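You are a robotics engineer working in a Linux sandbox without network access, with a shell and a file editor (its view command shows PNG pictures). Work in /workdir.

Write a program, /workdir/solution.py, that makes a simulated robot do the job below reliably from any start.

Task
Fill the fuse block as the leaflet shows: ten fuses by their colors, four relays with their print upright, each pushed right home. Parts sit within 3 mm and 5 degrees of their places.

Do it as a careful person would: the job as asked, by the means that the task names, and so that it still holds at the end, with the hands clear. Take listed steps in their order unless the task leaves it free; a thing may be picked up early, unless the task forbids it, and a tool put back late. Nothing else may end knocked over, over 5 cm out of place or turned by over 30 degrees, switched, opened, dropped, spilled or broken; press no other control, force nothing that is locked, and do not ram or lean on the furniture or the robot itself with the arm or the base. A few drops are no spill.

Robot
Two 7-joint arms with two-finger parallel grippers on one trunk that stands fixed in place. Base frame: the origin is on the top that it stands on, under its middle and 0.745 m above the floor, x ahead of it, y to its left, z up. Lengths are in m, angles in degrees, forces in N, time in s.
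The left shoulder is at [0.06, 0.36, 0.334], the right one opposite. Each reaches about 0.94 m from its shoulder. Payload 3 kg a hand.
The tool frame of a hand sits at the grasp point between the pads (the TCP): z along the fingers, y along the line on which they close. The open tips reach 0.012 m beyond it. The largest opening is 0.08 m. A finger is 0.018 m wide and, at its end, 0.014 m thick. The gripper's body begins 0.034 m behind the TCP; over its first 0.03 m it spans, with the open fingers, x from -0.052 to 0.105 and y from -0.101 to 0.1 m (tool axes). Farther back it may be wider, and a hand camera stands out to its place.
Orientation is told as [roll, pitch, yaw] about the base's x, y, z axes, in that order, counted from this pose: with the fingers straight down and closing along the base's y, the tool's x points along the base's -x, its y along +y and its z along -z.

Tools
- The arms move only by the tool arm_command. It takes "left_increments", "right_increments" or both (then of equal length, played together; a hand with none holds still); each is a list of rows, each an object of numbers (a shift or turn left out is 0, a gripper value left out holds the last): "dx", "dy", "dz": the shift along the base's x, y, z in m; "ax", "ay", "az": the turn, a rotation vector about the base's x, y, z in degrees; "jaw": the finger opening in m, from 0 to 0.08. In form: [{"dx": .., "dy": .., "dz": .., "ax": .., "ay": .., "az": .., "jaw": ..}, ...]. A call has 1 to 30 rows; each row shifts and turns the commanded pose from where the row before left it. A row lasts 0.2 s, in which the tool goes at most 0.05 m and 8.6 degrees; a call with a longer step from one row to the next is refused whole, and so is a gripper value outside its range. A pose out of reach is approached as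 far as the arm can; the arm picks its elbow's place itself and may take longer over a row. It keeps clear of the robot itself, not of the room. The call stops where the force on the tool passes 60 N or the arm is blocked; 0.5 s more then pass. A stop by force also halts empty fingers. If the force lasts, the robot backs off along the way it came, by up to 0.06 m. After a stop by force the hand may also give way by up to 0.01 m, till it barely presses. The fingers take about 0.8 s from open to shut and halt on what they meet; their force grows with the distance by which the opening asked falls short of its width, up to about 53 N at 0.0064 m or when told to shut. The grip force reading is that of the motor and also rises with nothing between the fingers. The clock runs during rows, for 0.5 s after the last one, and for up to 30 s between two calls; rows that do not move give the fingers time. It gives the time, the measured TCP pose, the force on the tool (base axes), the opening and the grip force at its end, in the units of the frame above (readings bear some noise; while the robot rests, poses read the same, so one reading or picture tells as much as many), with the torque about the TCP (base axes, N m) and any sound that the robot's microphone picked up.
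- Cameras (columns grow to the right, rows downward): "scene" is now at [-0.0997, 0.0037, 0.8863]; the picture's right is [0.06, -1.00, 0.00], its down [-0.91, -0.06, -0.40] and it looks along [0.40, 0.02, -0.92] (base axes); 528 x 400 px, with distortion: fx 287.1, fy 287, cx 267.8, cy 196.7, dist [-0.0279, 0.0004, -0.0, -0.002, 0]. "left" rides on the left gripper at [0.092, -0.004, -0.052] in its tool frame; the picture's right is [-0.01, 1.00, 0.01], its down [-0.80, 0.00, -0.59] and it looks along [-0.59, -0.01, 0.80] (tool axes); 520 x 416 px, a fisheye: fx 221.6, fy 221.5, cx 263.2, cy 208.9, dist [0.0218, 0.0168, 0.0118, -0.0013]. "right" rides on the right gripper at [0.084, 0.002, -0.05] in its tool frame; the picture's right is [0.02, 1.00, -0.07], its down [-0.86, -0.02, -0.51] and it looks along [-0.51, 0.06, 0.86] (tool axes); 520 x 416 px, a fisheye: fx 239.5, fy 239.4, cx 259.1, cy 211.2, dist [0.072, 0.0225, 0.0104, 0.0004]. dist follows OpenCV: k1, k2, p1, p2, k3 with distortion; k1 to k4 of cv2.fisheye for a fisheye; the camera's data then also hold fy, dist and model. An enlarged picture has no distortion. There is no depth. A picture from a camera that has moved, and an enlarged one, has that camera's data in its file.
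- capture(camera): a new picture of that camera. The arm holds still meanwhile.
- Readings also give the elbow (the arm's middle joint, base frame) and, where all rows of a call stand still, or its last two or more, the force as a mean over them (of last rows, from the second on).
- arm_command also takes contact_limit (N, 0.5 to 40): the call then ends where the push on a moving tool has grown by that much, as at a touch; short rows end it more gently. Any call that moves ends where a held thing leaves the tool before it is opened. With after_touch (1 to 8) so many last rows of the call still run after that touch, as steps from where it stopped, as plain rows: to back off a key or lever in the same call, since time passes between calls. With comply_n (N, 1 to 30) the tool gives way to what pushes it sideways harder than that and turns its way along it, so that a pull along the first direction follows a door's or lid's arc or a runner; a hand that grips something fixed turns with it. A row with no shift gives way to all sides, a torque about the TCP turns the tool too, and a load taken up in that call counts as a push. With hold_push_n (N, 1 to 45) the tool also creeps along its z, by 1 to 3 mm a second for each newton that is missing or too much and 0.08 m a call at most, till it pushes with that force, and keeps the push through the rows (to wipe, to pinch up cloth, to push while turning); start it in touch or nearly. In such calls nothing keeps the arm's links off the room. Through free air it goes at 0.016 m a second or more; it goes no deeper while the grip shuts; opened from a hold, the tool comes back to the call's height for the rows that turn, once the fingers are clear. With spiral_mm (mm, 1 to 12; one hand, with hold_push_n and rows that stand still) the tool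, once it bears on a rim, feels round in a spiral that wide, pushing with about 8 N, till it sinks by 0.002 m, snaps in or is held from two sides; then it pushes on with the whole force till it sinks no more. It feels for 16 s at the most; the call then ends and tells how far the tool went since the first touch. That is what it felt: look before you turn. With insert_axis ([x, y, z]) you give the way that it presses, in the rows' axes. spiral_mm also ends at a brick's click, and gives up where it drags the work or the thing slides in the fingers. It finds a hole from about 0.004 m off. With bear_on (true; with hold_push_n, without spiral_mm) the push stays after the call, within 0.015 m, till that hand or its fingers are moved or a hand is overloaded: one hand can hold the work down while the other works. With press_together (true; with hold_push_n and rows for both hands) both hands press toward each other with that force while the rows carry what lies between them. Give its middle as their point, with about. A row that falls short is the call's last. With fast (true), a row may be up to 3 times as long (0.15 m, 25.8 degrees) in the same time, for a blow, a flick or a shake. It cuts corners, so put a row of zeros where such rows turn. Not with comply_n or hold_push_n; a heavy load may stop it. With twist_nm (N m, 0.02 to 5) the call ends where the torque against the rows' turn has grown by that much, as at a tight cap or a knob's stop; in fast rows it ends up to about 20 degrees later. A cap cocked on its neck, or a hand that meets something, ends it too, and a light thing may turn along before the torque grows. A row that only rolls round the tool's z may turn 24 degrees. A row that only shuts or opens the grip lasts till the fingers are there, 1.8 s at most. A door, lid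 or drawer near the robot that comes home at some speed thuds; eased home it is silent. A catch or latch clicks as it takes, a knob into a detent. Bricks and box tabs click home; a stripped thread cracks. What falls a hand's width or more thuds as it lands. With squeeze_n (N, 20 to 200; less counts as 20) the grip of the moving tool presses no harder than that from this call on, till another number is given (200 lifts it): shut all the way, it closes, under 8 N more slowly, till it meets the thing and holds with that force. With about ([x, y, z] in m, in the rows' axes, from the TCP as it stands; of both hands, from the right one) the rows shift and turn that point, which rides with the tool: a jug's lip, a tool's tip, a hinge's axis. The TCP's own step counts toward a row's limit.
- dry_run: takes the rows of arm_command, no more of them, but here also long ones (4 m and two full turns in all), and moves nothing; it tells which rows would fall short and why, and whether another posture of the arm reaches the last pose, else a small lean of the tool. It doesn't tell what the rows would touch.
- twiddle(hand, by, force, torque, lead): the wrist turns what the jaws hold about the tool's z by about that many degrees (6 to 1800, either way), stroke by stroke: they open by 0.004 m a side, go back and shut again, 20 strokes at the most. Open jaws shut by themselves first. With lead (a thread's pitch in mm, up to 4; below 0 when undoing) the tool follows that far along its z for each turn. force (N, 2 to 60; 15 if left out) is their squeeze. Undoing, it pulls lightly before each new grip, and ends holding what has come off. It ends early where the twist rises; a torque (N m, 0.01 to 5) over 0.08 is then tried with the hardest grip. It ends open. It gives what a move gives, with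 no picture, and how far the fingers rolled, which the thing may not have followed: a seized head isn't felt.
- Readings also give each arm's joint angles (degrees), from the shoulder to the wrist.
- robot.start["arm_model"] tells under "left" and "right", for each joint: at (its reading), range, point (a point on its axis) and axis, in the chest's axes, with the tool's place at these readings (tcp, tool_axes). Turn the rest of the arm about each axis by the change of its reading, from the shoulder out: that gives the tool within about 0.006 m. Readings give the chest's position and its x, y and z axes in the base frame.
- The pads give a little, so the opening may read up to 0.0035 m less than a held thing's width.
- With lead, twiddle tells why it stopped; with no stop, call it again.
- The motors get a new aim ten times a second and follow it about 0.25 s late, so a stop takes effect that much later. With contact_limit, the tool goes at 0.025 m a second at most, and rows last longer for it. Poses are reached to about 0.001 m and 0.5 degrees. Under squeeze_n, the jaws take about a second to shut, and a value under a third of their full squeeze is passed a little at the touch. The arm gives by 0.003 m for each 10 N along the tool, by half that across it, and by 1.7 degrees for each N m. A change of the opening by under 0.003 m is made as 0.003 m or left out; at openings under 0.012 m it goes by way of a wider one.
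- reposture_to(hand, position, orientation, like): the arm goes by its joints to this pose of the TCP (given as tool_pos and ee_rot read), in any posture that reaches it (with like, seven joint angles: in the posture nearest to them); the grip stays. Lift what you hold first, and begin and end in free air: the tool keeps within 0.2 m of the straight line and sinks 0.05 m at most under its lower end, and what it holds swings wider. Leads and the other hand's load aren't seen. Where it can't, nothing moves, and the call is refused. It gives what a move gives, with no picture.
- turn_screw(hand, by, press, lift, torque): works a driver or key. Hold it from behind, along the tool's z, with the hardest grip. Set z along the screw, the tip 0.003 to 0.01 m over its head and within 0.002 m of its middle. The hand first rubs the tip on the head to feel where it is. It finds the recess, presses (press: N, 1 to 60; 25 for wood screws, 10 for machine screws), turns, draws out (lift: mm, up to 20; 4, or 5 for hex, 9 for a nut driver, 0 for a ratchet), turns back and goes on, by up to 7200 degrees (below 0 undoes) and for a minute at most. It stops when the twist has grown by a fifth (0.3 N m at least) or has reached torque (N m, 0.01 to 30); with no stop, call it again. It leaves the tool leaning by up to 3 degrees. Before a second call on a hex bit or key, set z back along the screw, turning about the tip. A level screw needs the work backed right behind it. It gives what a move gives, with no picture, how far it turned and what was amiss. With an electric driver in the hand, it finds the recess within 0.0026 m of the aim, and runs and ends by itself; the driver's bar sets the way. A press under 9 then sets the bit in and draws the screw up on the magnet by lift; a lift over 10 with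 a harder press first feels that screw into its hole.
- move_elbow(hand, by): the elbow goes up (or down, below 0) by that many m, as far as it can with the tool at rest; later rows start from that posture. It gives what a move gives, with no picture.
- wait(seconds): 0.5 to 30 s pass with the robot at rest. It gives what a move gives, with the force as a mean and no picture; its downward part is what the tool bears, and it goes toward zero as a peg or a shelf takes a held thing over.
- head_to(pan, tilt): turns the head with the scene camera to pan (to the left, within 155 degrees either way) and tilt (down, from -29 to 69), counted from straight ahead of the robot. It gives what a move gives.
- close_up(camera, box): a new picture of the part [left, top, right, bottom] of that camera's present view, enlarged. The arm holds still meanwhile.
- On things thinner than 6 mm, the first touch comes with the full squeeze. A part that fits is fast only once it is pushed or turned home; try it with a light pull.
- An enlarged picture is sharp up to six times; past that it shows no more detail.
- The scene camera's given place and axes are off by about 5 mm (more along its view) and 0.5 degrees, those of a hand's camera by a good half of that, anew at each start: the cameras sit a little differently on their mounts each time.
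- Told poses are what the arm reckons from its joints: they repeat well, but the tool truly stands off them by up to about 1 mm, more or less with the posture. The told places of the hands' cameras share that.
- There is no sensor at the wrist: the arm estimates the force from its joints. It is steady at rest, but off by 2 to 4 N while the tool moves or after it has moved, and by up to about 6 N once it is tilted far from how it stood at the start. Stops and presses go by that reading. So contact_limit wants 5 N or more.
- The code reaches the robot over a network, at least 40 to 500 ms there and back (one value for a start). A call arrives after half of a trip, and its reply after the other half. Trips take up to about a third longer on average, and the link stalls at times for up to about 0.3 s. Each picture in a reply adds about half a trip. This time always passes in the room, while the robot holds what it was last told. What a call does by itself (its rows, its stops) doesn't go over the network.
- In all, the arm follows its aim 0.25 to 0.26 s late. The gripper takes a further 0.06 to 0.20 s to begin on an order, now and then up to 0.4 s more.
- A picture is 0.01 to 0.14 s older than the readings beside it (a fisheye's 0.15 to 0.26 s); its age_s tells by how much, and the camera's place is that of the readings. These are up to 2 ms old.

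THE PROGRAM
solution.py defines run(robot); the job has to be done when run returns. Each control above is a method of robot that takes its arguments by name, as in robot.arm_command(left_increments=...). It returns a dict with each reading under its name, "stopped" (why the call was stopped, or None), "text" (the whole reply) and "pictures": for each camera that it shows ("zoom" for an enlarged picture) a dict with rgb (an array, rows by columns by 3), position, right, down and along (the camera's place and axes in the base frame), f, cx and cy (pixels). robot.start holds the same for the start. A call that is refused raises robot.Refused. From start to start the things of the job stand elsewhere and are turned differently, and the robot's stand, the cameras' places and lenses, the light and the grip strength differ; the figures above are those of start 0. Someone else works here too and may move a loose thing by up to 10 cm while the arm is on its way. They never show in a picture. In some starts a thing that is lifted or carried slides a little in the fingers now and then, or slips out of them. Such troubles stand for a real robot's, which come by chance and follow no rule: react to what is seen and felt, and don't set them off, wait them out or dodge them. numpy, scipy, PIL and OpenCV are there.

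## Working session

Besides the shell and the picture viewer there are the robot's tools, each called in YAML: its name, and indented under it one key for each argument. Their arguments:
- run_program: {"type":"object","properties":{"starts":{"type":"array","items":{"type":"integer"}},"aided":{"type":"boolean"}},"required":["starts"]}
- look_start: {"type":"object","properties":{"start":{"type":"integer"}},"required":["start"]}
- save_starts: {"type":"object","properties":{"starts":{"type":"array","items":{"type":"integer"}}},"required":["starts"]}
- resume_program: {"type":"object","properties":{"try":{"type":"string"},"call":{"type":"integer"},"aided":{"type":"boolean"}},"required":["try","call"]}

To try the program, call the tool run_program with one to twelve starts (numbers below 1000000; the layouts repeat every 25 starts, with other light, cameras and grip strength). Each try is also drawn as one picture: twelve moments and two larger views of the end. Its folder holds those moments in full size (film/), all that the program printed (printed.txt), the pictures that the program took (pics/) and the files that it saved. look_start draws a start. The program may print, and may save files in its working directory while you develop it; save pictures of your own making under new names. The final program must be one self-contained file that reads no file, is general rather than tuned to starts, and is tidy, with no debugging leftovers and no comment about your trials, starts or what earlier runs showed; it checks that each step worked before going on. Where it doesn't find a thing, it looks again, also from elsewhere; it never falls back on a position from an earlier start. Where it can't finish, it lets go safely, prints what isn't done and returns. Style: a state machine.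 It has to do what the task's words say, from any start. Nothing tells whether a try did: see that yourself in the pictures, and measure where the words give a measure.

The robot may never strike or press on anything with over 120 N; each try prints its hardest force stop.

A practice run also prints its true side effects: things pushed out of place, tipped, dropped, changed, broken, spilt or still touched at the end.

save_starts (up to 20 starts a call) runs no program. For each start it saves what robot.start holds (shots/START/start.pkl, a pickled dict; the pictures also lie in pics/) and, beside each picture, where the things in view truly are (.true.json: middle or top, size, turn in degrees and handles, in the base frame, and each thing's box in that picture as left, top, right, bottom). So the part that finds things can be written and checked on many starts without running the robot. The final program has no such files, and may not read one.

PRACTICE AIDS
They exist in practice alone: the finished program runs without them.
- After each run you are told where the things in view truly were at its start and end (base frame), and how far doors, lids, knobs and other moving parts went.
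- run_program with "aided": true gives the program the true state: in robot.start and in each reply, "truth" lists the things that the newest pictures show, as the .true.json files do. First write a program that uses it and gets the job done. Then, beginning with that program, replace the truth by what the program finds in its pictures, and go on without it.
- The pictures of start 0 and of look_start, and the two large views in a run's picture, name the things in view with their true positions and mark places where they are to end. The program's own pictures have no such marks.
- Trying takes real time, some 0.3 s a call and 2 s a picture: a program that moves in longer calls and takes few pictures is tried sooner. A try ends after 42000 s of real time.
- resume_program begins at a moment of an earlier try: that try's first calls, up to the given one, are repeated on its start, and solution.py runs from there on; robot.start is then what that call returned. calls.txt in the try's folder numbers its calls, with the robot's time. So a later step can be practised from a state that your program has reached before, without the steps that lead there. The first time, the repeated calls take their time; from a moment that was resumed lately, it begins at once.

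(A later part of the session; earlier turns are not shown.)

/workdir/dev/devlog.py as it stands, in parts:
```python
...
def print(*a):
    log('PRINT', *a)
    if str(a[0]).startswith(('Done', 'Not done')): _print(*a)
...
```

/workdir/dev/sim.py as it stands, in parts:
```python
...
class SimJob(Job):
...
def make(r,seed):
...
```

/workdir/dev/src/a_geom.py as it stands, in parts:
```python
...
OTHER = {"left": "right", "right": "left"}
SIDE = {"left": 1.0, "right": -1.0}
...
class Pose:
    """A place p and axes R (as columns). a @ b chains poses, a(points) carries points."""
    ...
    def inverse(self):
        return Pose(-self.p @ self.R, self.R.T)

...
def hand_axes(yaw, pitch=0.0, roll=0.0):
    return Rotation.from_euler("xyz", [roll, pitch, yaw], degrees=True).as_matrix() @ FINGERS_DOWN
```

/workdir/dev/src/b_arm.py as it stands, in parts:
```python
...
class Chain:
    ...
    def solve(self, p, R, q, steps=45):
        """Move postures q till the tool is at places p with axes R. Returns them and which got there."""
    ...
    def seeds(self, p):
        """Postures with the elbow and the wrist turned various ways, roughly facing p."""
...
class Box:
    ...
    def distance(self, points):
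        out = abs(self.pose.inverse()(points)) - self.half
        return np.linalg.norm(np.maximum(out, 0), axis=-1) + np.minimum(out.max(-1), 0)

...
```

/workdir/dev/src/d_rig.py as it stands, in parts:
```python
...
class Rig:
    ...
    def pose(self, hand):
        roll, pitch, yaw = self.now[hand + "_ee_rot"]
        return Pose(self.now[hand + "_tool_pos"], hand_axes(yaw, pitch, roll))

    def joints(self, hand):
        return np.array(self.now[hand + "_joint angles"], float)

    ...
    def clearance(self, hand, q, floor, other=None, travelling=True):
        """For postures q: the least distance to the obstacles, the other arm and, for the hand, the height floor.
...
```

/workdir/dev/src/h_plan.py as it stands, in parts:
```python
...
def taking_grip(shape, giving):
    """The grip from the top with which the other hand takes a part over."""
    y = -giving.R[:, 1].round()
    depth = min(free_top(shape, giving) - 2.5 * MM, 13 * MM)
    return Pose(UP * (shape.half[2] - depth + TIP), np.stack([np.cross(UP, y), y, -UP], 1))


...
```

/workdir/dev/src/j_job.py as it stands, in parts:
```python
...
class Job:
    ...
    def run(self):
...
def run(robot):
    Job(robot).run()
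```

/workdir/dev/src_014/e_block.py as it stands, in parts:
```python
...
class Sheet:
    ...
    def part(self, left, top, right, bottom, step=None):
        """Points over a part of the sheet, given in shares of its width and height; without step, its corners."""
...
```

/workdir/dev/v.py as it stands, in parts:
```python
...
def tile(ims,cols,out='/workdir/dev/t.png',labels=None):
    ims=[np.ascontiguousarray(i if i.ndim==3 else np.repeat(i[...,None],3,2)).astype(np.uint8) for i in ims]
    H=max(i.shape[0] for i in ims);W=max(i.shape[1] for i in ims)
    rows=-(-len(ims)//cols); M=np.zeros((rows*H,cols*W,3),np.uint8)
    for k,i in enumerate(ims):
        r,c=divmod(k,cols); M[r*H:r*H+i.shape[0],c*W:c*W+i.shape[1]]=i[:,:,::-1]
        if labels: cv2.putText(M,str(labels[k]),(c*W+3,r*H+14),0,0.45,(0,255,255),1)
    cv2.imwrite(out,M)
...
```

```bash
cd /workdir/dev && cat src/j_job.py
```

```text
# ---------------------------------------------------------------- the job

class State(Enum):
    FIND_LEAFLETS = auto()
    FIND_BLOCK = auto()
    READ_LEAFLET = auto()
    SURVEY = auto()
    CHOOSE = auto()
    DRAG = auto()
    PICK = auto()
    LAY = auto()
    HAND_OVER = auto()
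    INSERT = auto()
    PRESS = auto()
    INSPECT = auto()
    RECOVER = auto()
    FINISH = auto()
    END = auto()


MOST_LOOKS, MOST_TRIES, MOST_PRESSES, MOST_TROUBLES, MOST_SECONDS = 4, 16, 3, 60, 9000


class Job:
    """The state machine. Each state is the method of that name, and returns the next state."""

    def __init__(self, robot):
        self.rig = Rig(robot)
        self.sheets = []
        self.scene = self.eyes = self.planner = None
        self.seat = self.aim_seat = self.part = self.plan = self.holder = self.grip = None
        self.looks = self.fumbles = self.troubles = 0

    def run(self):
        state = State.FIND_LEAFLETS
        while state is not State.END:
            log('==', state.name, self.seat or '')  # DEV
            try:
                state = getattr(self, state.name.lower())()
            except Trouble as trouble:
                print(f"{state.name}: {trouble}")
                log('TROUBLE', state.name, trouble)  # DEV
                state = self.after_trouble(state)
            if state in (State.SURVEY, State.CHOOSE) and self.rig.now["time_s"] > MOST_SECONDS:
                state = State.FINISH

    def after_trouble(self, state):
        self.troubles += 1
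        if state in (State.FIND_LEAFLETS, State.FIND_BLOCK, State.READ_LEAFLET):
            self.looks += 1
            return state if self.looks < 2 * MOST_LOOKS else State.FINISH
        return State.RECOVER if self.troubles < MOST_TROUBLES else State.FINISH

    def find_leaflets(self):
        """Look ahead from near the robot. The leaflets, and the wall behind them, bound the room to work in."""
        rig, pictures = self.rig, []
        for hand in HANDS:
            raised = rig.pose(hand).shifted(UP * (0.38 - rig.pose(hand).p[2]))
            rig.slide(hand, raised)
            rig.slide(hand, raised.shifted(EX * min(0, 0.44 - raised.p[0])))
        rig.obstacles, rig.floor = TRUNK + [wall(0.56), Box(Pose([0.85, 0, 0.14]), np.array([0.37, 1.5, 0.16]))], 0.2
        for hand in HANDS:
            rig.park(OTHER[hand])
            rig.travel(hand, Pose([0.4, SIDE[hand] * (0.2, 0.3, 0.12)[self.looks % 3], 0.42], hand_axes(0, -25)))
            pictures.append(rig.capture(hand))
        self.sheets = sorted(spot_sheets(pictures, -0.005), key=lambda sheet: sheet.pose.p[1])
        if len(self.sheets) < (2 if self.looks < 2 else 1):
            raise Trouble("the leaflets weren't found")
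        back = max(sheet.pose.p[0] for sheet in self.sheets) + 0.15
        rig.obstacles, rig.floor = TRUNK + [sheet.box for sheet in self.sheets] + [wall(back)], TRAVEL_HEIGHT
        self.looks = 0
        return State.FIND_BLOCK

    def find_block(self):
        """Find the block, and calibrate both cameras on its slots."""
        rig, sightings = self.rig, []
        places = [sheet.pose.p[1] + shift for sheet in self.sheets for shift in (-0.05, -0.2, 0.1)]
        eye = np.array([0.38, places[self.looks % len(places)], 0.45])
        rig.park("left")
        rig.view("right", eye, eye - UP, 0)
        block = spot_block(rig.capture("right"))
        picture = rig.zoom("right", block.at(BLOCK_MIDDLE * [1, 1, 0] + grid((-0.19, 0.19), (-0.13, 0.13), [0])))
        block, slots, _ = match_slots(picture, block, 0.07)
        if len(slots) < 10:
            raise Trouble("the block wasn't found")
        for hand in ("right", "left"):
            rig.park(OTHER[hand])
            centre, whites = block.at(SLOT_MIDDLES.mean(0)), []
            for azimuth, tilt, yaw, distance in ((90, 40, 0, 0.2), (-90, 40, 0, 0.2), (0, 0, 0, 0.42),
                                                 (180, 25, 90, 0.2), (180, 15, 160, 0.25)):
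                with suppress(NoWay):
                    rig.view(hand, orbit(centre, azimuth, tilt, distance), centre, -SIDE[hand] * yaw)
                    picture = rig.zoom(hand, block.at(SLOT_MIDDLES * 1.15))
                    _, slots, pixels = match_slots(picture, block)
                    if len(slots) >= 20:
                        sightings.append((picture, slots, pixels))
                        whites.append(white_of_print(picture, block))
            if len(whites) < 2:
                raise Trouble(f"the {hand} camera doesn't make out the block's slots")
            rig.mount[hand].white = np.mean(whites, 0)
            block, misfit = calibrate(sightings, block, list(rig.mount.values()))
            log('CAL', len(whites), block.pose.p.round(4), block.table, block.scale, misfit, [(m.error.p.round(4), rotvec(m.error.R).round(2)) for m in rig.mount.values()])  # DEV
            if misfit > MM:
                raise Trouble("the views of the block don't agree")
        self.scene = Scene(block, self.sheets)
        self.eyes, self.planner, self.looks = Eyes(rig, self.scene), Planner(rig, self.scene), 0
        return State.READ_LEAFLET

    def read_leaflet(self):
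        rig = self.rig
        sheets = sorted(self.sheets, key=lambda sheet: abs(sheet.pose.p[1] - self.scene.block.pose.p[1]))
        sheet = sheets[self.looks // 3 % len(sheets)]
        hand = "right" if sheet.pose.p[1] < 0 else "left"
        eye = sheet.part(0, 0, 1, 1).mean(0) + 0.36 * unit(sheet.pose.R @ [(0, 0.3, -0.3)[self.looks % 3], 0, 1] + 0.3 * UP)
        rig.park(OTHER[hand])
        rig.view(hand, eye, sheet.part(0, 0, 1, 0.4).mean(0), heading(sheet.pose.R[:, 0]) + 90)
        seats = read_plan(rig.zoom(hand, sheet.part(*PLAN_PANEL)), sheet)
        self.scene.seats, self.looks = read_steps(rig.zoom(hand, sheet.part(0, 0, 1.05, 1)), sheet, seats), 0
        log('SEATS', [(str(s)[:8], s.step) for s in self.scene.seats])  # DEV
        return State.SURVEY

    def survey(self):
        self.eyes.survey(self.looks)
        self.looks += 1
        if not self.scene.complete(surely=True) and self.looks < MOST_LOOKS:
            return State.SURVEY
        self.looks = 0
        return State.CHOOSE

    def choose(self):
        """Take the next seat in the leaflet's order and plan for its part. Parts that the block would shut in are moved first."""
        scene, matches = self.scene, self.scene.matches()
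        seats = [seat for seat in scene.seats if seat in matches and seat.tries < MOST_TRIES]
        if not seats:
            return State.INSPECT
        later = [] if any(seat.filled for seat in scene.seats) else seats[1:]
        early = next((seat for seat in later if seat.tries < 5 and self.planner.cramped(matches[seat])), None)
        self.seat = early or seats[0]
        self.seat.tries += 1
        self.part, self.plan = self.planner.fetch(matches[self.seat], None if early else self.seat)
        log('PLAN', self.seat, 'early' * bool(early), self.plan.job, self.plan.hand, '%.1f' % self.plan.cost, self.part.pose.p.round(3), np.round(self.plan.shift, 3))  # DEV
        if not self.plan:
            self.seat.tries += 4
            scene.parts.remove(self.part)
            raise Trouble(f"there is no way to get the part for {self.seat}")
        return State.PICK if self.plan.grip else State.DRAG

    def go_above(self, plan):
        self.planner.failed.append(plan)
        self.rig.park(OTHER[plan.hand])
        self.rig.travel(plan.hand, entry(plan.hand, plan.tool), plan.posture)
        self.rig.move(plan.hand, above(plan.tool), jaw=None if self.holder else plan.opening)

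    def go_to_part(self):
        """Go above the chosen part and check that it is still there. Returns the plan's tool pose, corrected."""
        planned = self.part.pose
        self.go_above(self.plan)
        if not self.eyes.confirm(self.plan.hand, self.part):
            self.scene.parts.remove(self.part)
            self.scene.misses.append(planned.p)
            raise Trouble(f"the {self.part.shape.name} isn't where it was seen")
        return self.part.pose @ planned.inverse() @ self.plan.tool

    def lower(self, hand, tool, careful=0.045):
        """Go straight down, the last part by feel. Returns how far short of the pose the hand stopped."""
        rig = self.rig
        if rig.pose(hand).p[2] > tool.p[2] + careful:
            rig.move(hand, tool.shifted(careful * UP), 0.02)
        if not rig.slide(hand, tool, 4 * MM, contact_limit=9) and not rig.now["stopped"]:
            raise NoWay(f"the {hand} hand can't get down there")
        return rig.pose(hand).p[2] - tool.p[2]

    def rise(self, hand):
        """Go up to travelling height, as far as the arm allows."""
        pose = self.rig.aim[hand]
        for target, step in ((above(pose), 0.015), (entry(hand, pose), 0.03)):
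            if self.rig.aim[hand].gap(target)[0] > MM:
                with suppress(NoWay):
                    self.rig.move(hand, target, step)

    def holds(self, hand, grip):
        return abs(self.rig.opening(hand) + MM - grip_width(self.part.shape, grip)) < 3.5 * MM

    def look_again(self, hand, pose):
        """Take the hand away, and see how the part lies that should be at pose now."""
        self.rise(hand)
        part = self.eyes.study(self.part.shape, pose)
        self.scene.add(part)
        return State.CHOOSE if part and self.scene.sure(part) and self.scene.complete() else State.SURVEY

    def drag(self):
        """Draw a part along the table, out of a tight place."""
        rig, plan, hand = self.rig, self.plan, self.plan.hand
        tool, reach = self.go_to_part(), (0 if plan.job == "pinch" else 6 * MM)
        short = self.lower(hand, tool.shifted(-reach * UP))
        self.scene.parts.remove(self.part)
        if abs(short - reach) > 4 * MM:
            return self.look_again(hand, self.part.pose)
        if plan.job == "pinch":
            rig.jaw(hand, 0)
            rig.slide(hand, rig.aim[hand].shifted(plan.shift + 2 * MM * UP), 4 * MM, contact_limit=15)
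            rig.jaw(hand, plan.opening)
        else:
            rig.slide(hand, rig.aim[hand].shifted(plan.shift), 3 * MM, hold_push_n=8, insert_axis=[0, 0, -1])
        return self.look_again(hand, plan.goal)

    def pick(self):
        rig, hand, grip = self.rig, self.plan.hand, self.plan.grip
        short = self.lower(hand, self.go_to_part())
        self.aim_seat = self.scene.seat_for(self.part)
        self.scene.parts.remove(self.part)
        if short < 2 * MM:
            rig.jaw(hand, 0)
        if not self.holds(hand, grip):
            rig.jaw(hand, self.plan.opening)
            self.scene.misses.append(self.part.pose.p)
            return self.look_again(hand, self.part.pose)
        self.holder, self.grip, self.fumbles = hand, grip, 0
        self.rise(hand)
        self.look_at_grip()
        return self.onward()

    def onward(self):
        use = grip_use(self.part.shape, self.grip) if self.plan.job == "fit" else "move"
        return {"insert": State.INSERT, "give": State.HAND_OVER, "move": State.LAY}[use]

    def look_at_grip(self, hands=None):
        """See how the part sits in the fingers, and which way up its print is."""
        part, tool = self.part, self.rig.pose(self.holder)
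        if not self.holds(self.holder, self.grip):
            raise Trouble(f"the {part.shape.name} has left the fingers")
        middle = (tool @ self.grip.inverse()).backed(5 * MM).p
        pictures = [self.eyes.close_up(hand, middle, 0.045) for hand in hands or [self.holder]]
        self.grip = self.eyes.grip_seen(self.holder, part.shape, self.grip, pictures)
        if part.shape.name == "relay" and (upright := upright_print(pictures, part.shape, tool @ self.grip.inverse())):
            self.grip, part.print_read = upright.inverse() @ tool, True

    def lay(self):
        hand = self.holder
        plan = self.planner.laying(hand, self.grip, self.part, self.aim_seat)
        if not plan:
            raise Trouble(f"there is no place to lay the {self.part.shape.name}")
        self.go_above(plan)
        if self.lower(hand, plan.tool, 0.035) > 7 * MM:
            raise Trouble("something lies where the part was to go")
        self.rig.jaw(hand, plan.opening)
        self.holder = None
        self.planner.failed.pop()
        if self.aim_seat:
            self.aim_seat.layings += 1
        return self.look_again(hand, plan.goal)

    def hand_over(self):
        """The other hand takes the part by its top. The hands meet in a V."""
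        rig, shape, giver, taker = self.rig, self.part.shape, self.holder, OTHER[self.holder]
        lean = 45 + np.degrees(np.arcsin(np.clip(self.grip.R[2, 2], -1, 1))) / 2
        meeting = Pose(self.scene.meeting, hand_axes(-90 * SIDE[taker], -lean))
        rig.travel(giver, meeting @ taking_grip(shape, self.grip).inverse() @ self.grip)
        rig.travel(taker, meeting.backed(0.09))
        rig.move(taker, meeting.backed(0.035), jaw=0.045)
        self.look_at_grip(HANDS)
        if grip_use(shape, self.grip) != "give":
            raise Trouble(f"the {shape.name} has slid in the fingers")
        grip = taking_grip(shape, self.grip)
        tool = rig.pose(giver) @ self.grip.inverse() @ grip
        rig.move(taker, tool.backed(0.02), 0.01)
        rig.slide(taker, tool, 4 * MM, contact_limit=10)
        if rig.pose(taker).gap(tool)[0] > 3 * MM:
            raise Trouble("the hands met too soon")
        rig.jaw(taker, 0)
        if not self.holds(taker, grip):
            raise Trouble(f"the {taker} hand missed the {shape.name}")
        self.holder, self.grip = taker, grip
        rig.jaw(giver, 0.045)
        rig.move(giver, rig.aim[giver].backed(0.09))
        return State.INSERT

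    def insert(self):
        rig, hand, part = self.rig, self.holder, self.part
        plan = self.planner.insertion(hand, self.grip, self.seat, part)
        if not plan or (part.shape.name == "relay" and not part.print_read):
            return State.LAY
        self.go_above(plan)
        pins = part.shape.pin_length
        for spiral in (4, 3, 6):
            rig.move(hand, (plan.goal @ self.grip).shifted((pins + 0.03) * UP), 0.015)
            self.look_at_grip()
            if grip_use(part.shape, self.grip) != "insert":
                raise Trouble(f"the {part.shape.name} has slid in the fingers")
            tool = plan.goal @ self.grip
            if self.lower(hand, tool.shifted((pins + 2 * MM) * UP)) > 2 * MM:
                raise Trouble(f"something is in the way over {self.seat}")
            rig.slide(hand, rig.aim[hand], hold_push_n=45, spiral_mm=spiral, insert_axis=[0, 0, -1])
            entered = rig.pose(hand).p[2] - tool.p[2] < pins - 4 * MM
            self.seat.snapped = rig.snapped() or (entered and rig.push(hand))
            log('INSERTED', self.seat.snapped, ((rig.pose(hand).p - tool.p) @ tool.R / MM).round(1))  # DEV
            if self.seat.snapped or rig.pose(hand).p[2] - tool.p[2] < pins / 2:
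                break
        else:
            raise Trouble(f"the {part.shape.name} won't go into its seat")
        rig.jaw(hand, plan.opening)
        self.holder, self.seat.filled = None, True
        self.planner.forget()
        self.rise(hand)
        return State.CHOOSE if self.seat.snapped else State.PRESS

    def press(self):
        """Press a part right home with the shut fingertips."""
        self.seat.presses += 1
        plan = self.planner.pressing(self.seat)
        if not plan:
            raise Trouble(f"{self.seat} can't be reached")
        self.go_above(plan)
        self.lower(plan.hand, plan.tool)
        self.seat.snapped |= self.rig.push(plan.hand)
        self.rise(plan.hand)
        return State.INSPECT

    def inspect(self):
        """Look whether each part that was put in is there and right home."""
        scene, proud = self.scene, []
        for side in (-1, 1):
            seats = [seat for seat in scene.seats if seat.filled and SEATS[seat.kind][seat.number][0] * side > 0]
            pictures = self.eyes.views_of(scene.block.at([0.056 * side, 0.028, 0.03]), reach=0.09) if seats else []
            for seat in seats:
                height = self.eyes.standing_out(seat, pictures)
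                seat.filled = seat.snapped or height is not None
                seat.home = seat.snapped if height is None else height < 2.5 * MM
                if not seat.filled:
                    raise Trouble(f"{seat} isn't in its seat")
                if not seat.home and seat.presses < MOST_PRESSES:
                    proud.append(seat)
        if proud:
            self.seat = proud[0]
            return State.PRESS
        return State.CHOOSE if any(seat.tries < MOST_TRIES for seat in scene.matches()) else State.FINISH

    def recover(self):
        """Get both hands up and apart. With a part in hand try once more, then lay it down; look for a part that is lost."""
        rig = self.rig
        if self.holder and not self.holds(self.holder, self.grip):
            self.holder = None
        for hand in sorted(HANDS, key=lambda hand: hand == self.holder):
            rig.aim[hand] = rig.pose(hand)
            if hand != self.holder and rig.now[hand + "_finger_force"] > 10:
                rig.jaw(hand, min(rig.opening(hand) + 8 * MM, 0.08))
            if hand != self.holder and rig.pose(hand).gap(rig.pose(OTHER[hand]))[0] < 0.1:
                rig.move(hand, rig.aim[hand].backed(0.07))
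            self.rise(hand)
        if self.holder:
            self.fumbles += 1
            return self.onward() if self.fumbles < 2 else State.LAY
        return State.CHOOSE if self.scene.complete(surely=True) else State.SURVEY

    def finish(self):
        """Let go, clear the hands and tell what isn't done."""
        rig = self.rig
        with suppress(Trouble):
            if self.holder:
                self.lower(self.holder, Pose([*rig.pose(self.holder).p[:2], 0], rig.pose(self.holder).R), 0.12)
                rig.jaw(self.holder, 0.05)
        for hand in HANDS:
            with suppress(Trouble):
                self.rise(hand)
                rig.park(hand)
        if not self.scene or not self.scene.seats:
            print("Not done: nothing was put in, as the block or its leaflet wasn't made out.")
        elif missing := [str(seat) for seat in self.scene.seats if not seat.home]:
            print("Not done:", "; ".join(missing))
        else:
            print("Done: all fuses and relays are right home.")
        return State.END


def run(robot):
    Job(robot).run()
```

```bash
cd /workdir/dev && cat src/i_eyes.py; cat sim.py; cat fake.py
```

```text
# ---------------------------------------------------------------- looking at the table

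def wall(x):
    return Box(Pose([x + 0.5, 0, 0.5]), np.array([0.5, 2, 1]))


def orbit(centre, azimuth, tilt, distance):
    return centre + turn(UP, azimuth) @ turn(EY, tilt) @ UP * distance


class Eyes:
    """Takes the hand cameras round the table and keeps the scene up to date."""

    def __init__(self, rig, scene):
        self.rig, self.scene = rig, scene

    def close_up(self, hand, centre, reach):
        across = (self.rig.pose(hand) @ self.rig.mount[hand].told).R.T[:2]
        return self.rig.zoom(hand, centre + reach * np.vstack([across, -across]))

    def views_of(self, centre, azimuths=(), reach=0.075, distance=0.22):
        """Close pictures from above and from two sides; the azimuths given are tried first."""
        hand = "right" if centre[1] < 0 else "left"
        self.rig.park(OTHER[hand])
        yaw = heading(centre - self.rig.chain[hand].point[0])
        screens, pictures = self.scene.screens(centre), []
        sides = [*azimuths, *(yaw + np.array([100, -140, -60, 40, 160]))]
        for azimuth, tilt in [(0, 0)] + [(azimuth, tilt) for tilt in (33, 18) for azimuth in sides]:
            eye = orbit(centre, azimuth, tilt, distance)
            known = any(np.linalg.norm(eye - picture.pose.p) < 0.5 * distance * tilt / 33 for picture in pictures)
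            if len(pictures) < 3 and not known and not any(box.hides(centre, eye) for box in screens):
                with suppress(NoWay):
                    self.rig.view(hand, eye, centre, yaw)
                    pictures.append(self.close_up(hand, centre, reach))
        return pictures

    def study(self, shape, pose):
        """Look closely at what may be a part. Returns the part, or None."""
        pictures = self.views_of(pose.p, [heading(pose.R[:, 2])] if shape.name == "relay" else [])
        fitter = Fitter(pictures, pose.p, screens=self.scene.screens(pose.p))
        if not fitter.views:
            return None
        pose = fitter.settle(shape, pose, self.scene.block.table)
        upright = shape.name == "relay" and upright_print(pictures, shape, pose)
        part = Part(shape, upright or pose, fitter.score(shape, pose), fitter.colour(shape, pose), bool(upright))
        log('STUDY', shape.name, pose.p.round(4), pose.R[:, 2].round(2), 'score %.2f hue %.0f sat %.2f' % (part.score, heading(part.colour), np.linalg.norm(part.colour)), bool(upright), len(pictures))  # DEV
        return part if part.score > 0.36 else None

    def sweep(self, shift):
        """Overlapping pictures of the table round the block; shift varies the places from which they are taken."""
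        middle, pictures = self.scene.block.pose.p[1], []
        for index, y in enumerate(middle + np.arange(-0.39, 0.66, 0.13) + 0.04 * ((shift + 1) % 3 - 1)):
            hand, x = "right" if y < -0.05 else "left", (0.42, 0.27)[(index + shift) % 2]
            with suppress(NoWay):
                self.rig.park(OTHER[hand])
                self.rig.view(hand, np.array([x, np.clip(y, middle - 0.3, 0.5), 0.45]), np.array([max(x, 0.36), y, 0]), 0)
                for ahead in (0.17, 0.43):
                    pictures.append(self.rig.zoom(hand, np.array([ahead, y, 0]) + 0.2 * np.array([EX, -EX, EY, -EY])))
        if len(pictures) < 6:
            raise Trouble("the table can't be seen")
        return pictures

    def candidates(self, pictures, low, high, rests):
        """Likely loose parts as (shape, pose), for rests given as (kind, axes, height of the top in mm)."""
        scene, found = self.scene, []
        for kind, axes, top in rests:
            shape = scene.shapes[kind]
            half, height = abs(axes) @ shape.half, scene.block.table + top * MM * scene.block.scale
            for score, x, y, yaw in find_tops(pictures, low, high, height, half[:2] - 0.2 * MM):
                found.append((score, shape, Pose([x, y, height - half[2]], turn(UP, yaw) @ axes)))
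        fits, solids = [], scene.solids()
        for _, shape, pose in sorted(found, key=lambda item: -item[0]):
            if len(fits) < 70 and min(box.distance(pose.p) for box in solids) > 0 and not any(
                    score > 0.5 and np.linalg.norm(pose.p - other.p) < 0.01 for score, _, other in fits):
                fitter = Fitter(pictures, pose.p, screens=scene.screens(pose.p))
                if fitter.views:
                    pose = fitter.settle(shape, pose, scene.block.table)
                    fits.append((fitter.score(shape, pose), shape, pose))
        kept = []
        for score, shape, pose in sorted(fits, key=lambda fit: -precedence(*fit[:2])):
            clear = min(box.distance(pose.p) for box in solids) > 2 * MM
            if score > 0.33 and clear and all(np.linalg.norm(pose.p - other.p) > 0.014 for _, _, other in kept):
                kept.append((score, shape, pose))
                log('CAND', shape.name, pose.p.round(3), '%.2f' % score)  # DEV
        return kept

    def still_there(self, part, pictures):
        fitter = Fitter(pictures, part.pose.p, screens=self.scene.screens(part.pose.p))
        if not fitter.views:
            return False
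        fit = fitter.fit(part.shape, part.pose, (1, 1, 0, 0, 0, 2), count=64)
        return fitter.score(part.shape, fit) > 0.36 and np.hypot(*np.divide(fit.gap(part.pose), (1.5 * MM, 5))) < 1

    def survey(self, attempt):
        """Find the racks, the loose parts and all else on the table. Later attempts also look for parts in odd places."""
        scene, pictures = self.scene, self.sweep(attempt)
        low, high = np.array([[-0.04, -0.5], [0.64, 0.78]]) + [0, scene.block.pose.p[1]]
        scene.racks = find_racks(pictures, low, high - [0, 0.25], scene.block) or scene.racks
        table = TableMap(pictures, low, high, scene.block.table, scene.solids())
        bulky = table.bulky(scene.solids())
        scene.bulky += bulky
        self.rig.obstacles += bulky
        lying, standing, on_end = turn(EY, 90), np.eye(3), turn(EX, 90)
        rests = [("fuse", lying, 8.9), ("fuse", standing, 39.6), ("relay", lying, 28), ("relay", standing, 45),
                 ("relay", standing, 37)]
        if attempt:
            rests += [("fuse", lying, top) for top in range(15, 76, 6)] + [("relay", lying, top) for top in range(51, 88, 6)]
            rests += [("fuse", axes, top) for axes in (standing, on_end) for top in (22, 29, 47, 62, 70)]
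        doubtful = [part for part in scene.parts if not self.still_there(part, pictures)]
        scene.parts = [part for part in scene.parts if part not in doubtful]
        leads = [(part.score, part.shape, part.pose) for part in doubtful]
        leads += self.candidates(pictures, low, high - [0, 0.1 if attempt else 0.25], rests)
        for score, shape, pose in sorted(leads, key=lambda lead: (lead[0] < 0.44, -lead[2].p[1])):
            known = any(part.pose.gap(pose)[0] < 0.014 and scene.sure(part) for part in scene.matches().values())
            if not known and (score >= 0.44 or not scene.complete(surely=True)):
                scene.add(self.study(shape, pose))
        scene.clutter = table.clutter(scene.solids() + scene.loose())
        spots = table.spots() if scene.spots is None else scene.spots
        scene.spots = spots[np.min([box.distance(spots) for box in scene.clutter + TRUNK], 0) > 0.035]

    def confirm(self, hand, part):
        """From above a part: check that it still lies there, and set its place as this hand sees it."""
        shape, pose = part.shape, part.pose
        fitter = Fitter([self.close_up(hand, pose.p, 0.07)], pose.p, screens=self.scene.screens(pose.p))
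        if not fitter.views or fitter.weights(shape, pose).sum() < 15:
            return True
        fit = fitter.fit(shape, pose, (0.8, 0.8, 0, 0, 0, 1), levels=(0, 1, 1, 2, 2))
        log('CONFIRM %.2f %.2f' % (fitter.score(shape, fit), fitter.score(shape, pose)), ((fit.p - pose.p) / MM).round(1))  # DEV
        if fit.gap(pose)[0] < 2 * MM:
            part.pose = fit
        return fitter.score(shape, part.pose) > 0.25

    def grip_seen(self, hand, shape, grip, pictures):
        """The grip as pictures of the held part show it."""
        tool = self.rig.pose(hand)
        guess = tool @ grip.inverse()
        fingers = [Box(tool @ box.pose, box.half) for box in hand_boxes(grip_width(shape, grip) - 2 * MM)[:6]]
        fitter = Fitter(pictures, guess.p, 0.05, fingers)
        fits = [fitter.fit(shape, guess, (shift, 0.5, shift, 0.4, tilt, 0.4), tool.R, levels, 200)
                for shift, tilt, levels in ((0.7, 1.5, (1, 1, 2, 2, 2)), (2, 6, (0, 0, 1, 1, 2, 2, 2)),
                                            (5, 15, (0, 0, 0, 0, 1, 1, 1, 2, 2, 2)))]
        best = max(fits, key=lambda fit: fitter.score(shape, fit) - 0.01 * np.hypot(*np.divide(fit.gap(guess), (MM, 3))))
        for fit in fits: log('  GRIP %.2f' % fitter.score(shape, fit), ((fit.p - guess.p) @ tool.R / MM).round(1), (rotvec(fit.R @ guess.R.T) @ tool.R).round(1), '*' * (fit is best))  # DEV
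        if fitter.score(shape, best) < 0.25:
            raise Trouble(f"the {shape.name} doesn't show between the fingers")
        return best.inverse() @ tool

    def standing_out(self, seat, pictures):
        """How far the part in a seat stands above its home, or None if none shows there."""
        shape, home = self.scene.shapes[seat.kind], self.scene.home(seat)
        fitter = Fitter(pictures, home.p, screens=self.scene.screens(home.p))
        if not fitter.views:
            raise Trouble(f"{seat} can't be seen")
        fits = [fitter.fit(shape, home.shifted(rise * MM * UP), (0.5, 0.5, 1.5, 0, 0, 0.5), which=shape.on_body) for rise in (0, 4, 9)]
        best = max(fits, key=lambda fit: fitter.score(shape, fit, which=shape.on_body))
        log('SEAT', seat, '%.2f' % fitter.score(shape, best, which=shape.on_body), ((best.p - home.p) / MM).round(1))  # DEV
        return best.p[2] - home.p[2] if fitter.score(shape, best, which=shape.on_body) > 0.25 else None
"""Offline kinematic run of the whole Job with ideal perception. usage: sim.py <0|1|runs..> [-s seed] [-v]"""
from fake import *
import lib
V='-v' in sys.argv
def log(*a):
    if V: print(*a,flush=True)
lib.log=log; lib.print=lambda *a: None
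class Refused(Exception): pass
class Kin:
    Refused=Refused
    def __init__(s,rig): s.rig=rig; s.q={h:rig.parked[h].copy() for h in HANDS}; s.P={h:PARKED[h] for h in HANDS}; s.o={h:0.08 for h in HANDS}; s.t=0; s.carry=[]; s.job=None
    def reply(s,text=''):
        o=dict(stopped=None,text=text,time_s=s.t)
        for h in HANDS:
            o[h+'_tool_pos']=s.P[h].p; o[h+'_ee_rot']=Rotation.from_matrix(s.P[h].R@FINGERS_DOWN).as_euler('xyz',degrees=True); o[h+'_joint angles']=s.q[h]
            o[h+'_opening']=s.o[h]; o[h+'_finger_force']=0; o[h+'_ft_force']=[0,0,0]
        return o
    def reposture_to(s,hand,position,orientation,like):
        if s.job.holder==hand: s.carry.append(s.rig.chain[hand].tools(np.linspace(s.q[hand],like,8))[0])
        s.q[hand]=np.array(like); s.P[hand]=Pose(position,hand_axes(*orientation[::-1])); s.t+=2.6; return s.reply()
    def arm_command(s,**k):
        h='left' if 'left_increments' in k else 'right'; c=s.rig.chain[h]; s.t+=0.9
        for r in k[h+'_increments']:
            g=lambda *n:np.array([r.get(x,0) for x in n]); P=Pose(s.P[h].p+g('dx','dy','dz'),turn(g('ax','ay','az'),1)@s.P[h].R); s.t+=0.2
            m=lib.JOINT_MARGIN; lib.JOINT_MARGIN=m*0.3; q,ok=c.solve(P.p[None],P.R[None],s.q[h][None],8); lib.JOINT_MARGIN=m
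            if not ok[0]: break
            s.q[h]=q[0]; s.P[h]=P; s.o[h]=r.get('jaw',s.o[h])
        return s.reply('heard: snap' if 'spiral_mm' in k else '')
class SimEyes(Eyes):
    def close_up(s,hand,centre,reach):
        class P: pose=s.rig.pose(hand)@s.rig.mount[hand].told
        return P
    def confirm(s,hand,part): return True
    def study(s,shape,pose):
        n=len(s.views_of(pose.p)); p=s.job.part; new=Part(shape,pose,0.7,p.colour,True)
        if n<3: s.job.ev.append('v%d'%n)
        s.job.world[s.job.world.index(p)]=new; return new
    def survey(s,attempt): s.scene.parts=[p for p in s.job.world]; s.job.ev.append('S')
class SimJob(Job):
    def holds(s,hand,grip): return s.rig.opening(hand)==0
    def look_at_grip(s,hands=None): s.part.print_read=True
    def lower(s,hand,tool,careful=0.045):
        return super().lower(hand,tool,careful)+(6*MM if s.plan.job=='wipe' else 0)
    def inspect(s):
        for t in s.scene.seats: t.home=t.filled
        return State.FINISH
    def after_trouble(s,state):
        s.ev.append('T(%s:%s)'%(state.name,sys.exc_info()[1])); return super().after_trouble(state) if s.troubles<6 else State.END
for nm,tg in dict(lay='L',drag='D',hand_over='h',insert='').items():
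    def mk(nm,tg):
        def f(s):
            r=getattr(Job,nm)(s)
            if nm=='insert':
                if s.seat.filled: s.world.remove(s.part); s.ev.append('. ')
            else: s.ev.append(tg if nm!='drag' else 'P' if s.plan.job=='pinch' else 'W')
            return r
        return f
    setattr(SimJob,nm,mk(nm,tg))
def make(r,seed):
    _,rig,sc,pl=setup(r); rnd=np.random.default_rng(seed); sc.spots=sc.spots[np.min([box.distance(sc.spots) for box in sc.clutter + TRUNK], 0) > 0.035]
    b=Box(Pose([0.31,sc.block.pose.p[1]+0.62,0]),np.array([0.14,0.09,0.15])); sc.bulky=[b]; rig.obstacles.append(b)
    if seed:
        for kind in ('fuse','relay'):
            ps=[p for p in sc.parts if p.shape.name==kind]; cols=[p.colour for p in ps]
            for p,i in zip(ps,rnd.permutation(len(ps))):
                p.colour=cols[i]
                if kind=='relay': p.pose=p.pose@Pose(R=turn(UP,90*rnd.integers(4)))
    for p in sc.parts: p.score=0.7
    k=Kin(rig); start=rig.robot; job=SimJob(start); rig.robot=k; rig.now=k.reply(); rig.aim=dict(k.P); k.job=job
    job.rig,job.scene,job.planner,job.eyes=rig,sc,pl,SimEyes(rig,sc); job.eyes.job=job; job.world=list(sc.parts); job.ev=[]
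    job.find_leaflets=lambda:State.CHOOSE
    return job,k
if __name__=='__main__':
    seed=int(sys.argv[sys.argv.index('-s')+1]) if '-s' in sys.argv else 0
    for r in (RUNS[int(sys.argv[1])::2] if len(sys.argv[1])==1 else [a for a in sys.argv[1:] if 'start' in a]):
        t=time.time(); job,k=make(r,seed); n=len(job.world); job.run(); C=np.vstack(k.carry); y=job.scene.block.pose.p[1]
        print(r[9:],'%d/%d'%(sum(s.filled for s in job.scene.seats),n),'cpu%d sim%d'%(time.time()-t,k.t),'carry %.0fm x%.2f..%.2f y%.2f..%.2f z%.2f'%(sum(np.linalg.norm(np.diff(c,axis=0),axis=1).sum() for c in k.carry),C[:,0].min(),C[:,0].max(),C[:,1].min()-y,C[:,1].max()-y,C[:,2].max()),''.join(job.ev),flush=True)
from lib import *
class FakeRobot:
    def __init__(s,r): s.start=pickle.load(open(f'/workdir/runs/{r}/start.pkl','rb'))
res=pickle.load(open('res0.pkl','rb'))+pickle.load(open('res1.pkl','rb'))
import os
def setup(r):
    rig=Rig(FakeRobot(r)); c=f'/workdir/dev/cache_{r}.pkl'
    if not os.path.exists(c):
        w=data(r); b=w['blk']; sc=Scene(b,w['shs']); ps=[w['P'][n] for n in w['marks']['survey'] if w['P'][n].k is None]
        low=[0.03,b.pose.p[1]-0.45]; high=[0.6,b.pose.p[1]+0.65]
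        s=min(w['shs'],key=lambda s:s.pose.p[1]); a,c2=[w['P'][n] for n in w['marks']['leaf']]; sc.seats=read_steps(a,s,read_plan(c2,s))
        sc.racks=find_racks(ps,low,high,b)
        for x in res:
            if x['r']==r:
                sh=sc.shapes[x['t']['name'].split()[-1]]; q=Pose(*x['q']); L=[w['P'][n] for n in w['marks']['look'][x['i']]]
                if sh.name=='relay': q=upright_print(L,sh,q) or q
                sc.parts.append(Part(sh,q,x['s2'],Fitter(L,q.p).colour(sh,q))); sc.parts[-1].name=x['t']['colour']
        sc.clutter,sc.spots=map_table(ps,low,high,b.table,sc.obstacles())
        pickle.dump(sc,open(c,'wb'))
    old=pickle.load(open(c,'rb')); sc=Scene(old.block,old.sheets)
    for k in ('seats','parts','racks','clutter','spots'): setattr(sc,k,getattr(old,k))
    for p in sc.parts: p.shape=sc.shapes[p.shape.name]
    rig.obstacles=TRUNK+[s.box for s in sc.sheets]+[wall(max(s.pose.p[0] for s in sc.sheets)+0.15)]
    return None,rig,sc,Planner(rig,sc)
if __name__=='__main__':
  for r in (RUNS[int(sys.argv[1])::2] if len(sys.argv[1])==1 else sys.argv[1:]):
    w,rig,sc,pl=setup(r); o=[]; t=time.time()
    def tag(p,q,a):
        t={'fit':'.','move':'M','pinch':'P','wipe':'W1' if a.opening else 'W2'}[a.job] if a else 'X'
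        if a.cost>7 or q is not p or t[0] in 'PW': t+=':%s%.0f%s(%.2f,%.2f)'%('n'*(q is not p),a.cost,p.shape.name[0],*p.pose.p[:2])
        return t
    for p in list(sc.parts):
        if pl.cramped(p): o.append('!'+tag(p,*pl.fetch(p,None))); sc.parts.remove(p)
    for seat in sc.seats:
        p=sc.matches().get(seat)
        if p: o.append(tag(p,*pl.fetch(p,seat))); sc.parts.remove(p)
        seat.filled=True; pl.forget()
    print(r[9:],'%ds'%(time.time()-t),*o,flush=True)
```

```bash
cd /workdir/dev && cat build.sh && cat devlog.py && cat lib.py && cat t33.py && ./build.sh | grep -v "undefined top"; OMP_NUM_THREADS=1 timeout 500 python sim.py 012_start2 -v 2>&1 | tail -50
```

```text
#!/bin/sh
# dev build (with logging) or "final"
cd /workdir/dev
if [ "$1" = final ]; then cat src/*.py | grep -v '# DEV$' > ../solution.py; else cat src/*.py devlog.py $1 > ../solution.py; fi
python -m py_compile ../solution.py
python lint.py


# ---- DEV ONLY
import pickle, time
def log(*a):
    with open('log.txt', 'a') as f: _print(*a, file=f)
def _extra(o): return ' | '.join(l.replace('; the commanded pose is now the measured one','').replace('the force on the tool changed by as much as was asked','TOUCH').replace('(the readings are from after the stop)','').replace('tool went since the first touch','went') for l in o['text'].split('\n') if not l.startswith(('left_','right_','left joints','right joints','chest','head','time','stops so far')))
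_call = Rig.call
_n = [0]; _t0 = time.time()
def _logged(self, name, **k):
    t0 = time.time()
    try: o = _call(self, name, **k)
    except Trouble as e:
        log('   REFUSED', name, e, {a: np.round(b, 3).tolist() for a, b in k.items() if a in ('position', 'orientation', 'like', 'box')}); raise
    _n[0] += 1
    h = k.get('hand') or k.get('camera') or ('left' if 'left_increments' in k else 'right')
    if name in ('capture', 'close_up'):
        pic = list(o['pictures'].values())[0]
        pickle.dump(dict(pic=pic, hand=h, now={a: b for a, b in self.now.items() if a not in ('pictures', 'truth', 'arm_model')}, truth=o.get('truth'),
                         err={a: (m.error.p, m.error.R) for a, m in self.mount.items()}), open('p%04d.pkl' % _n[0], 'wb'))
        log('   #%d' % _n[0], name, h, k.get('box', ''), 'wall %d cpu %d' % (time.time() - _t0, time.process_time()))
    elif name == 'dry_run': log('   #%d dry' % _n[0], o['text'])
    else:
        log('   #%d %.1f' % (_n[0], o['time_s']), name[:5], h[0], o[h+'_tool_pos'], o[h+'_ee_rot'], o[h+'_opening'], o[h+'_ft_force'], [int(x) for x in o[h+'_joint angles']],
            'dq %.0f' % abs(np.array(k['like'])-o[h+'_joint angles']).max() if 'like' in k else '', _extra(o))
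    return o
Rig.call = _logged
_print = print
def print(*a):
    log('PRINT', *a)
    if str(a[0]).startswith(('Done', 'Not done')): _print(*a)
MOST_SECONDS = 3300
def _plain(o):
    if isinstance(o, (list, tuple)): return [_plain(x) for x in o]
    if isinstance(o, Shape): return ('Shape', o.name)
    if isinstance(o, (Pose, Box, Block, Sheet, Seat, Part, Scene)): return (type(o).__name__, {k: _plain(v) for k, v in vars(o).items() if k != 'shapes'})
    return o
_choose = Job.choose
def _saving(self):
    pickle.dump(dict(scene=_plain(self.scene), now={a: b for a, b in self.rig.now.items() if a not in ('pictures', 'truth')}, white={h: m.white for h, m in self.rig.mount.items()},
                     obstacles=_plain(self.rig.obstacles)), open('s%04d.pkl' % _n[0], 'wb'))
    if not getattr(self, '_saved', 0):
        self._saved = 1; pickle.dump(dict(self.rig.robot.start), open('start.pkl', 'wb'))
    return _choose(self)
Job.choose = _saving
from v import *
import time,sys
for _f in sorted(glob.glob('/workdir/dev/src/*.py')): exec(compile(open(_f).read(),_f,'exec'))
np.set_printoptions(precision=4,suppress=True,linewidth=200)
class M0:
    def __init__(s): s.error=Pose()
def pics(run):
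    R=recs(run); ms={h:M0() for h in HANDS}
    for h in HANDS: ms[h].error=Pose(*R[-1]['err'][h])
    out=[]
    for r,f in zip(R,sorted(glob.glob(f'/workdir/runs/{run}/p[0-9]*.pkl'))):
        p=Picture(r['pic'],ms[r['hand']]); p.rec=r; p.n=int(f[-8:-4]); out.append(p)
        h=r['hand']; ro,pi,ya=r['now'][h+'_ee_rot']; p.tool=Pose(r['now'][h+'_tool_pos'],hand_axes(ya,pi,ro)); p.opening=r['now'][h+'_opening']
    return out,ms
def data(r):
    P,ms=pics(r); w=pickle.load(open(f'/workdir/runs/{r}/world.pkl','rb'))
    c=w.get('recal')
    if c:
        for h in HANDS: ms[h].error=Pose(*c[3][h])
    else: c=w['block']
    w['blk']=Block(Pose(c[0],c[1]),c[2]); w['P']={p.n:p for p in P}
    w['shs']=[Sheet(Pose(p,R),size,sc) for p,R,size,sc in w['sheets']]
    for h in HANDS:
        o=[]
        for n,sl,px in w.get('seen',[]):
            p=w['P'][n]
            if p.rec['hand']==h: c=p.sample(w['blk'].at(plane(Pose(),span(0.108,0.0005),span(0.008,0.0005)-0.025))).reshape(-1,3); c=c[c.max(1)<245].mean(0); o.append(c/c.mean())
        ms[h].white=np.mean(o,0) if o else np.ones(3)
    return w
RUNS=['012_start%d'%s for s in (0,1,2,3,5,6,7,8,9,10,11)]+['013_start%d'%s for s in (29,12,13,14,15,16,17,18,19,20,21,22)]
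COL=['yellow']*3+['green']*2+['orange']*2+['red']+['blue']*2+['brown','white','white','blue']
def draw(p,shape,pose,size=200,reach=0.033,screens=()):
    uv=p.pixels(pose.p); r=np.linalg.norm(p.pixels(pose.p+reach*p.pose.R[:,0])-uv); k=size/(2*r)
    im=cv2.warpAffine(p.rgb,np.array([[k,0,size/2-k*uv[0]],[0,k,size/2-k*uv[1]]]),(size,size))
    for u,wt in zip(p.pixels(pose(shape.points)),shape.weights(pose,p.pose.p,screens)):
        if wt>0: cv2.circle(im,tuple(int(round(v)) for v in (u-uv)*k+size/2),1,(0,255,255),-1)
    return im
def text(im,s,y=12):
    im=np.ascontiguousarray(im); cv2.putText(im,s,(2,y),0,0.4,(0,0,0),3); cv2.putText(im,s,(2,y),0,0.4,(255,255,255),1); return im
from sim import *
job,k=make('012_start2',0); rig,sc=job.rig,job.scene; print(sc.meeting, sc.block.pose.p)
for y in (-0.13,-0.18,-0.23,-0.28):
  for x in (0.3,0.35):
    for z in (0.14,0.17,0.2):
      o=[]
      for hand in HANDS:
        m=Pose([x,y,z],hand_axes(-90*SIDE[hand],-45))
        o.append('%.1f'%rig.postures(hand,[[m.backed(0.09),m]],rig.parked[OTHER[hand]])[0][0])
        o.append('%.1f'%rig.postures(hand,[[m]],rig.parked[OTHER[hand]])[0][0])
      print(x,y,z,*o)
== FIND_LEAFLETS 
== CHOOSE 
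PLAN fuse 4 from the left early wipe right 18.7 [ 0.181 -0.421 -0.005] [-0.013 -0.099  0.   ]
== DRAG fuse 4 from the left
== CHOOSE fuse 4 from the left
PLAN relay 1 from the left  move right 5.4 [ 0.199 -0.57   0.005] [0. 0. 0.]
== PICK relay 1 from the left
== LAY relay 1 from the left
== CHOOSE relay 1 from the left
PLAN relay 1 from the left  fit left 0.4 [ 0.38  -0.126  0.005] [0. 0. 0.]
== PICK relay 1 from the left
== HAND_OVER relay 1 from the left
TROUBLE HAND_OVER the left arm can't reach its place
== RECOVER relay 1 from the left
== HAND_OVER relay 1 from the left
TROUBLE HAND_OVER the left arm can't reach its place
== RECOVER relay 1 from the left
== LAY relay 1 from the left
== CHOOSE relay 1 from the left
PLAN relay 1 from the left  fit left 0.5 [ 0.38  -0.126  0.005] [0. 0. 0.]
== PICK relay 1 from the left
== HAND_OVER relay 1 from the left
TROUBLE HAND_OVER the left arm can't reach its place
== RECOVER relay 1 from the left
== HAND_OVER relay 1 from the left
TROUBLE HAND_OVER the left arm can't reach its place
== RECOVER relay 1 from the left
== LAY relay 1 from the left
== CHOOSE relay 1 from the left
PLAN relay 1 from the left  fit left 0.5 [ 0.38  -0.126  0.005] [0. 0. 0.]
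== PICK relay 1 from the left
== HAND_OVER relay 1 from the left
TROUBLE HAND_OVER the left arm can't reach its place
== RECOVER relay 1 from the left
== HAND_OVER relay 1 from the left
TROUBLE HAND_OVER the left arm can't reach its place
== RECOVER relay 1 from the left
== LAY relay 1 from the left
== CHOOSE relay 1 from the left
PLAN relay 1 from the left  fit left 0.9 [ 0.38  -0.126  0.005] [0. 0. 0.]
== PICK relay 1 from the left
== HAND_OVER relay 1 from the left
TROUBLE HAND_OVER the left arm can't reach its place
2 0/14 cpu24 sim227 carry 1m x0.20..0.51 y-0.14..0.38 z0.19 WLT(HAND_OVER:the left arm can't reach its place)T(HAND_OVER:the left arm can't reach its place)LT(HAND_OVER:the left arm can't reach its place)T(HAND_OVER:the left arm can't reach its place)LT(HAND_OVER:the left arm can't reach its place)T(HAND_OVER:the left arm can't reach its place)LT(HAND_OVER:the left arm can't reach its place)
```

```bash
cd /workdir/dev && cat > t34.py <<'E'
from sim import *
job,k=make('012_start2',0); rig,sc=job.rig,job.scene
def ho(s):
    shape, giver, taker = s.part.shape, s.holder, OTHER[s.holder]
    lean = 45 + np.degrees(np.arcsin(np.clip(s.grip.R[2, 2], -1, 1))) / 2
    meeting = Pose(sc.meeting, hand_axes(-90 * SIDE[taker], -lean))
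    g=meeting @ taking_grip(shape, s.grip).inverse() @ s.grip
    print(lean, g.p, g.R, s.grip.R)
    c=rig.chain[giver]; seeds=np.vstack([rig.joints(giver),c.seeds(g.p)])
    q,ok=c.solve(np.tile(g.p,(len(seeds),1)),np.tile(g.R,(len(seeds),1,1)),seeds)
    print(q[ok].round(0), rig.clearance(giver,q[ok],-1), rig.clearance(giver,q[ok],-1,travelling=False))
    balls=c.balls(q[ok]); mv=c.link>=3
    for b in rig.obstacles: 
        d=(b.distance(balls[:,mv])-c.radius[mv]).min(1)
        if d.min()<0.02: print(b.pose.p,b.half,d)
    sys.exit()
SimJob.hand_over=ho
job.run()
E
OMP_NUM_THREADS=1 python t34.py
```

```text
45.0 [ 0.35   -0.105   0.1614] [[ 0.      1.     -0.    ]
 [ 0.7071 -0.     -0.7071]
 [-0.7071  0.     -0.7071]] [[ 0.  0. -1.]
 [ 0. -1.  0.]
 [-1.  0.  0.]]
[[ -13.   37.   60.  146.  -18.  -16.  -38.]
 [  54.   12.    4.  135.  107.   22. -133.]
 [  51.   12.    7.  135.  107.   22. -133.]
 [  35.   13.   24.  134.  107.   19. -135.]
 [ -17.   50.   80.  140.   60.  -20. -113.]
 [  11.   18.   49.  133.  106.   12. -139.]
 [   2.   31.   38.  139.  -64.  -21.    9.]
 [  97.   15.  -40.  136.  109.   31. -128.]
 [  78.   13.  -21.  135.  108.   27. -131.]
 [   4.   30.   36.  138.  -66.  -22.   11.]
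 [ -17.   50.   80.  140.   61.  -20. -113.]
 [ -16.   41.   70.  147.   14.  -16.  -68.]
 [  -7.   34.   49.  143.  -47.  -17.  -10.]
 [ -75.  -17.  131.  136.  110.   34. -127.]
 [ -81.  -15.  138.  136.  109.   32. -128.]
 [   3.   30.   37.  138.  -65.  -21.   10.]
 [  -8.   38.   70.  124.  130.   -7. -178.]] [0.0027 0.0027 0.0027 0.0027 0.0027 0.0027 0.0027 0.0027 0.0027 0.0027 0.0027 0.0027 0.0027 0.0027 0.0027 0.0027 0.0027] [0.0261 0.0637 0.0637 0.0637 0.0637 0.0637 0.0402 0.0637 0.0637 0.0407 0.0637 0.0351 0.0374 0.0637 0.0637 0.0404 0.0637]
[0.31   0.1236 0.    ] [0.14 0.09 0.15] [0.0027 0.0027 0.0027 0.0027 0.0027 0.0027 0.0027 0.0027 0.0027 0.0027 0.0027 0.0027 0.0027 0.0027 0.0027 0.0027 0.0027]
```

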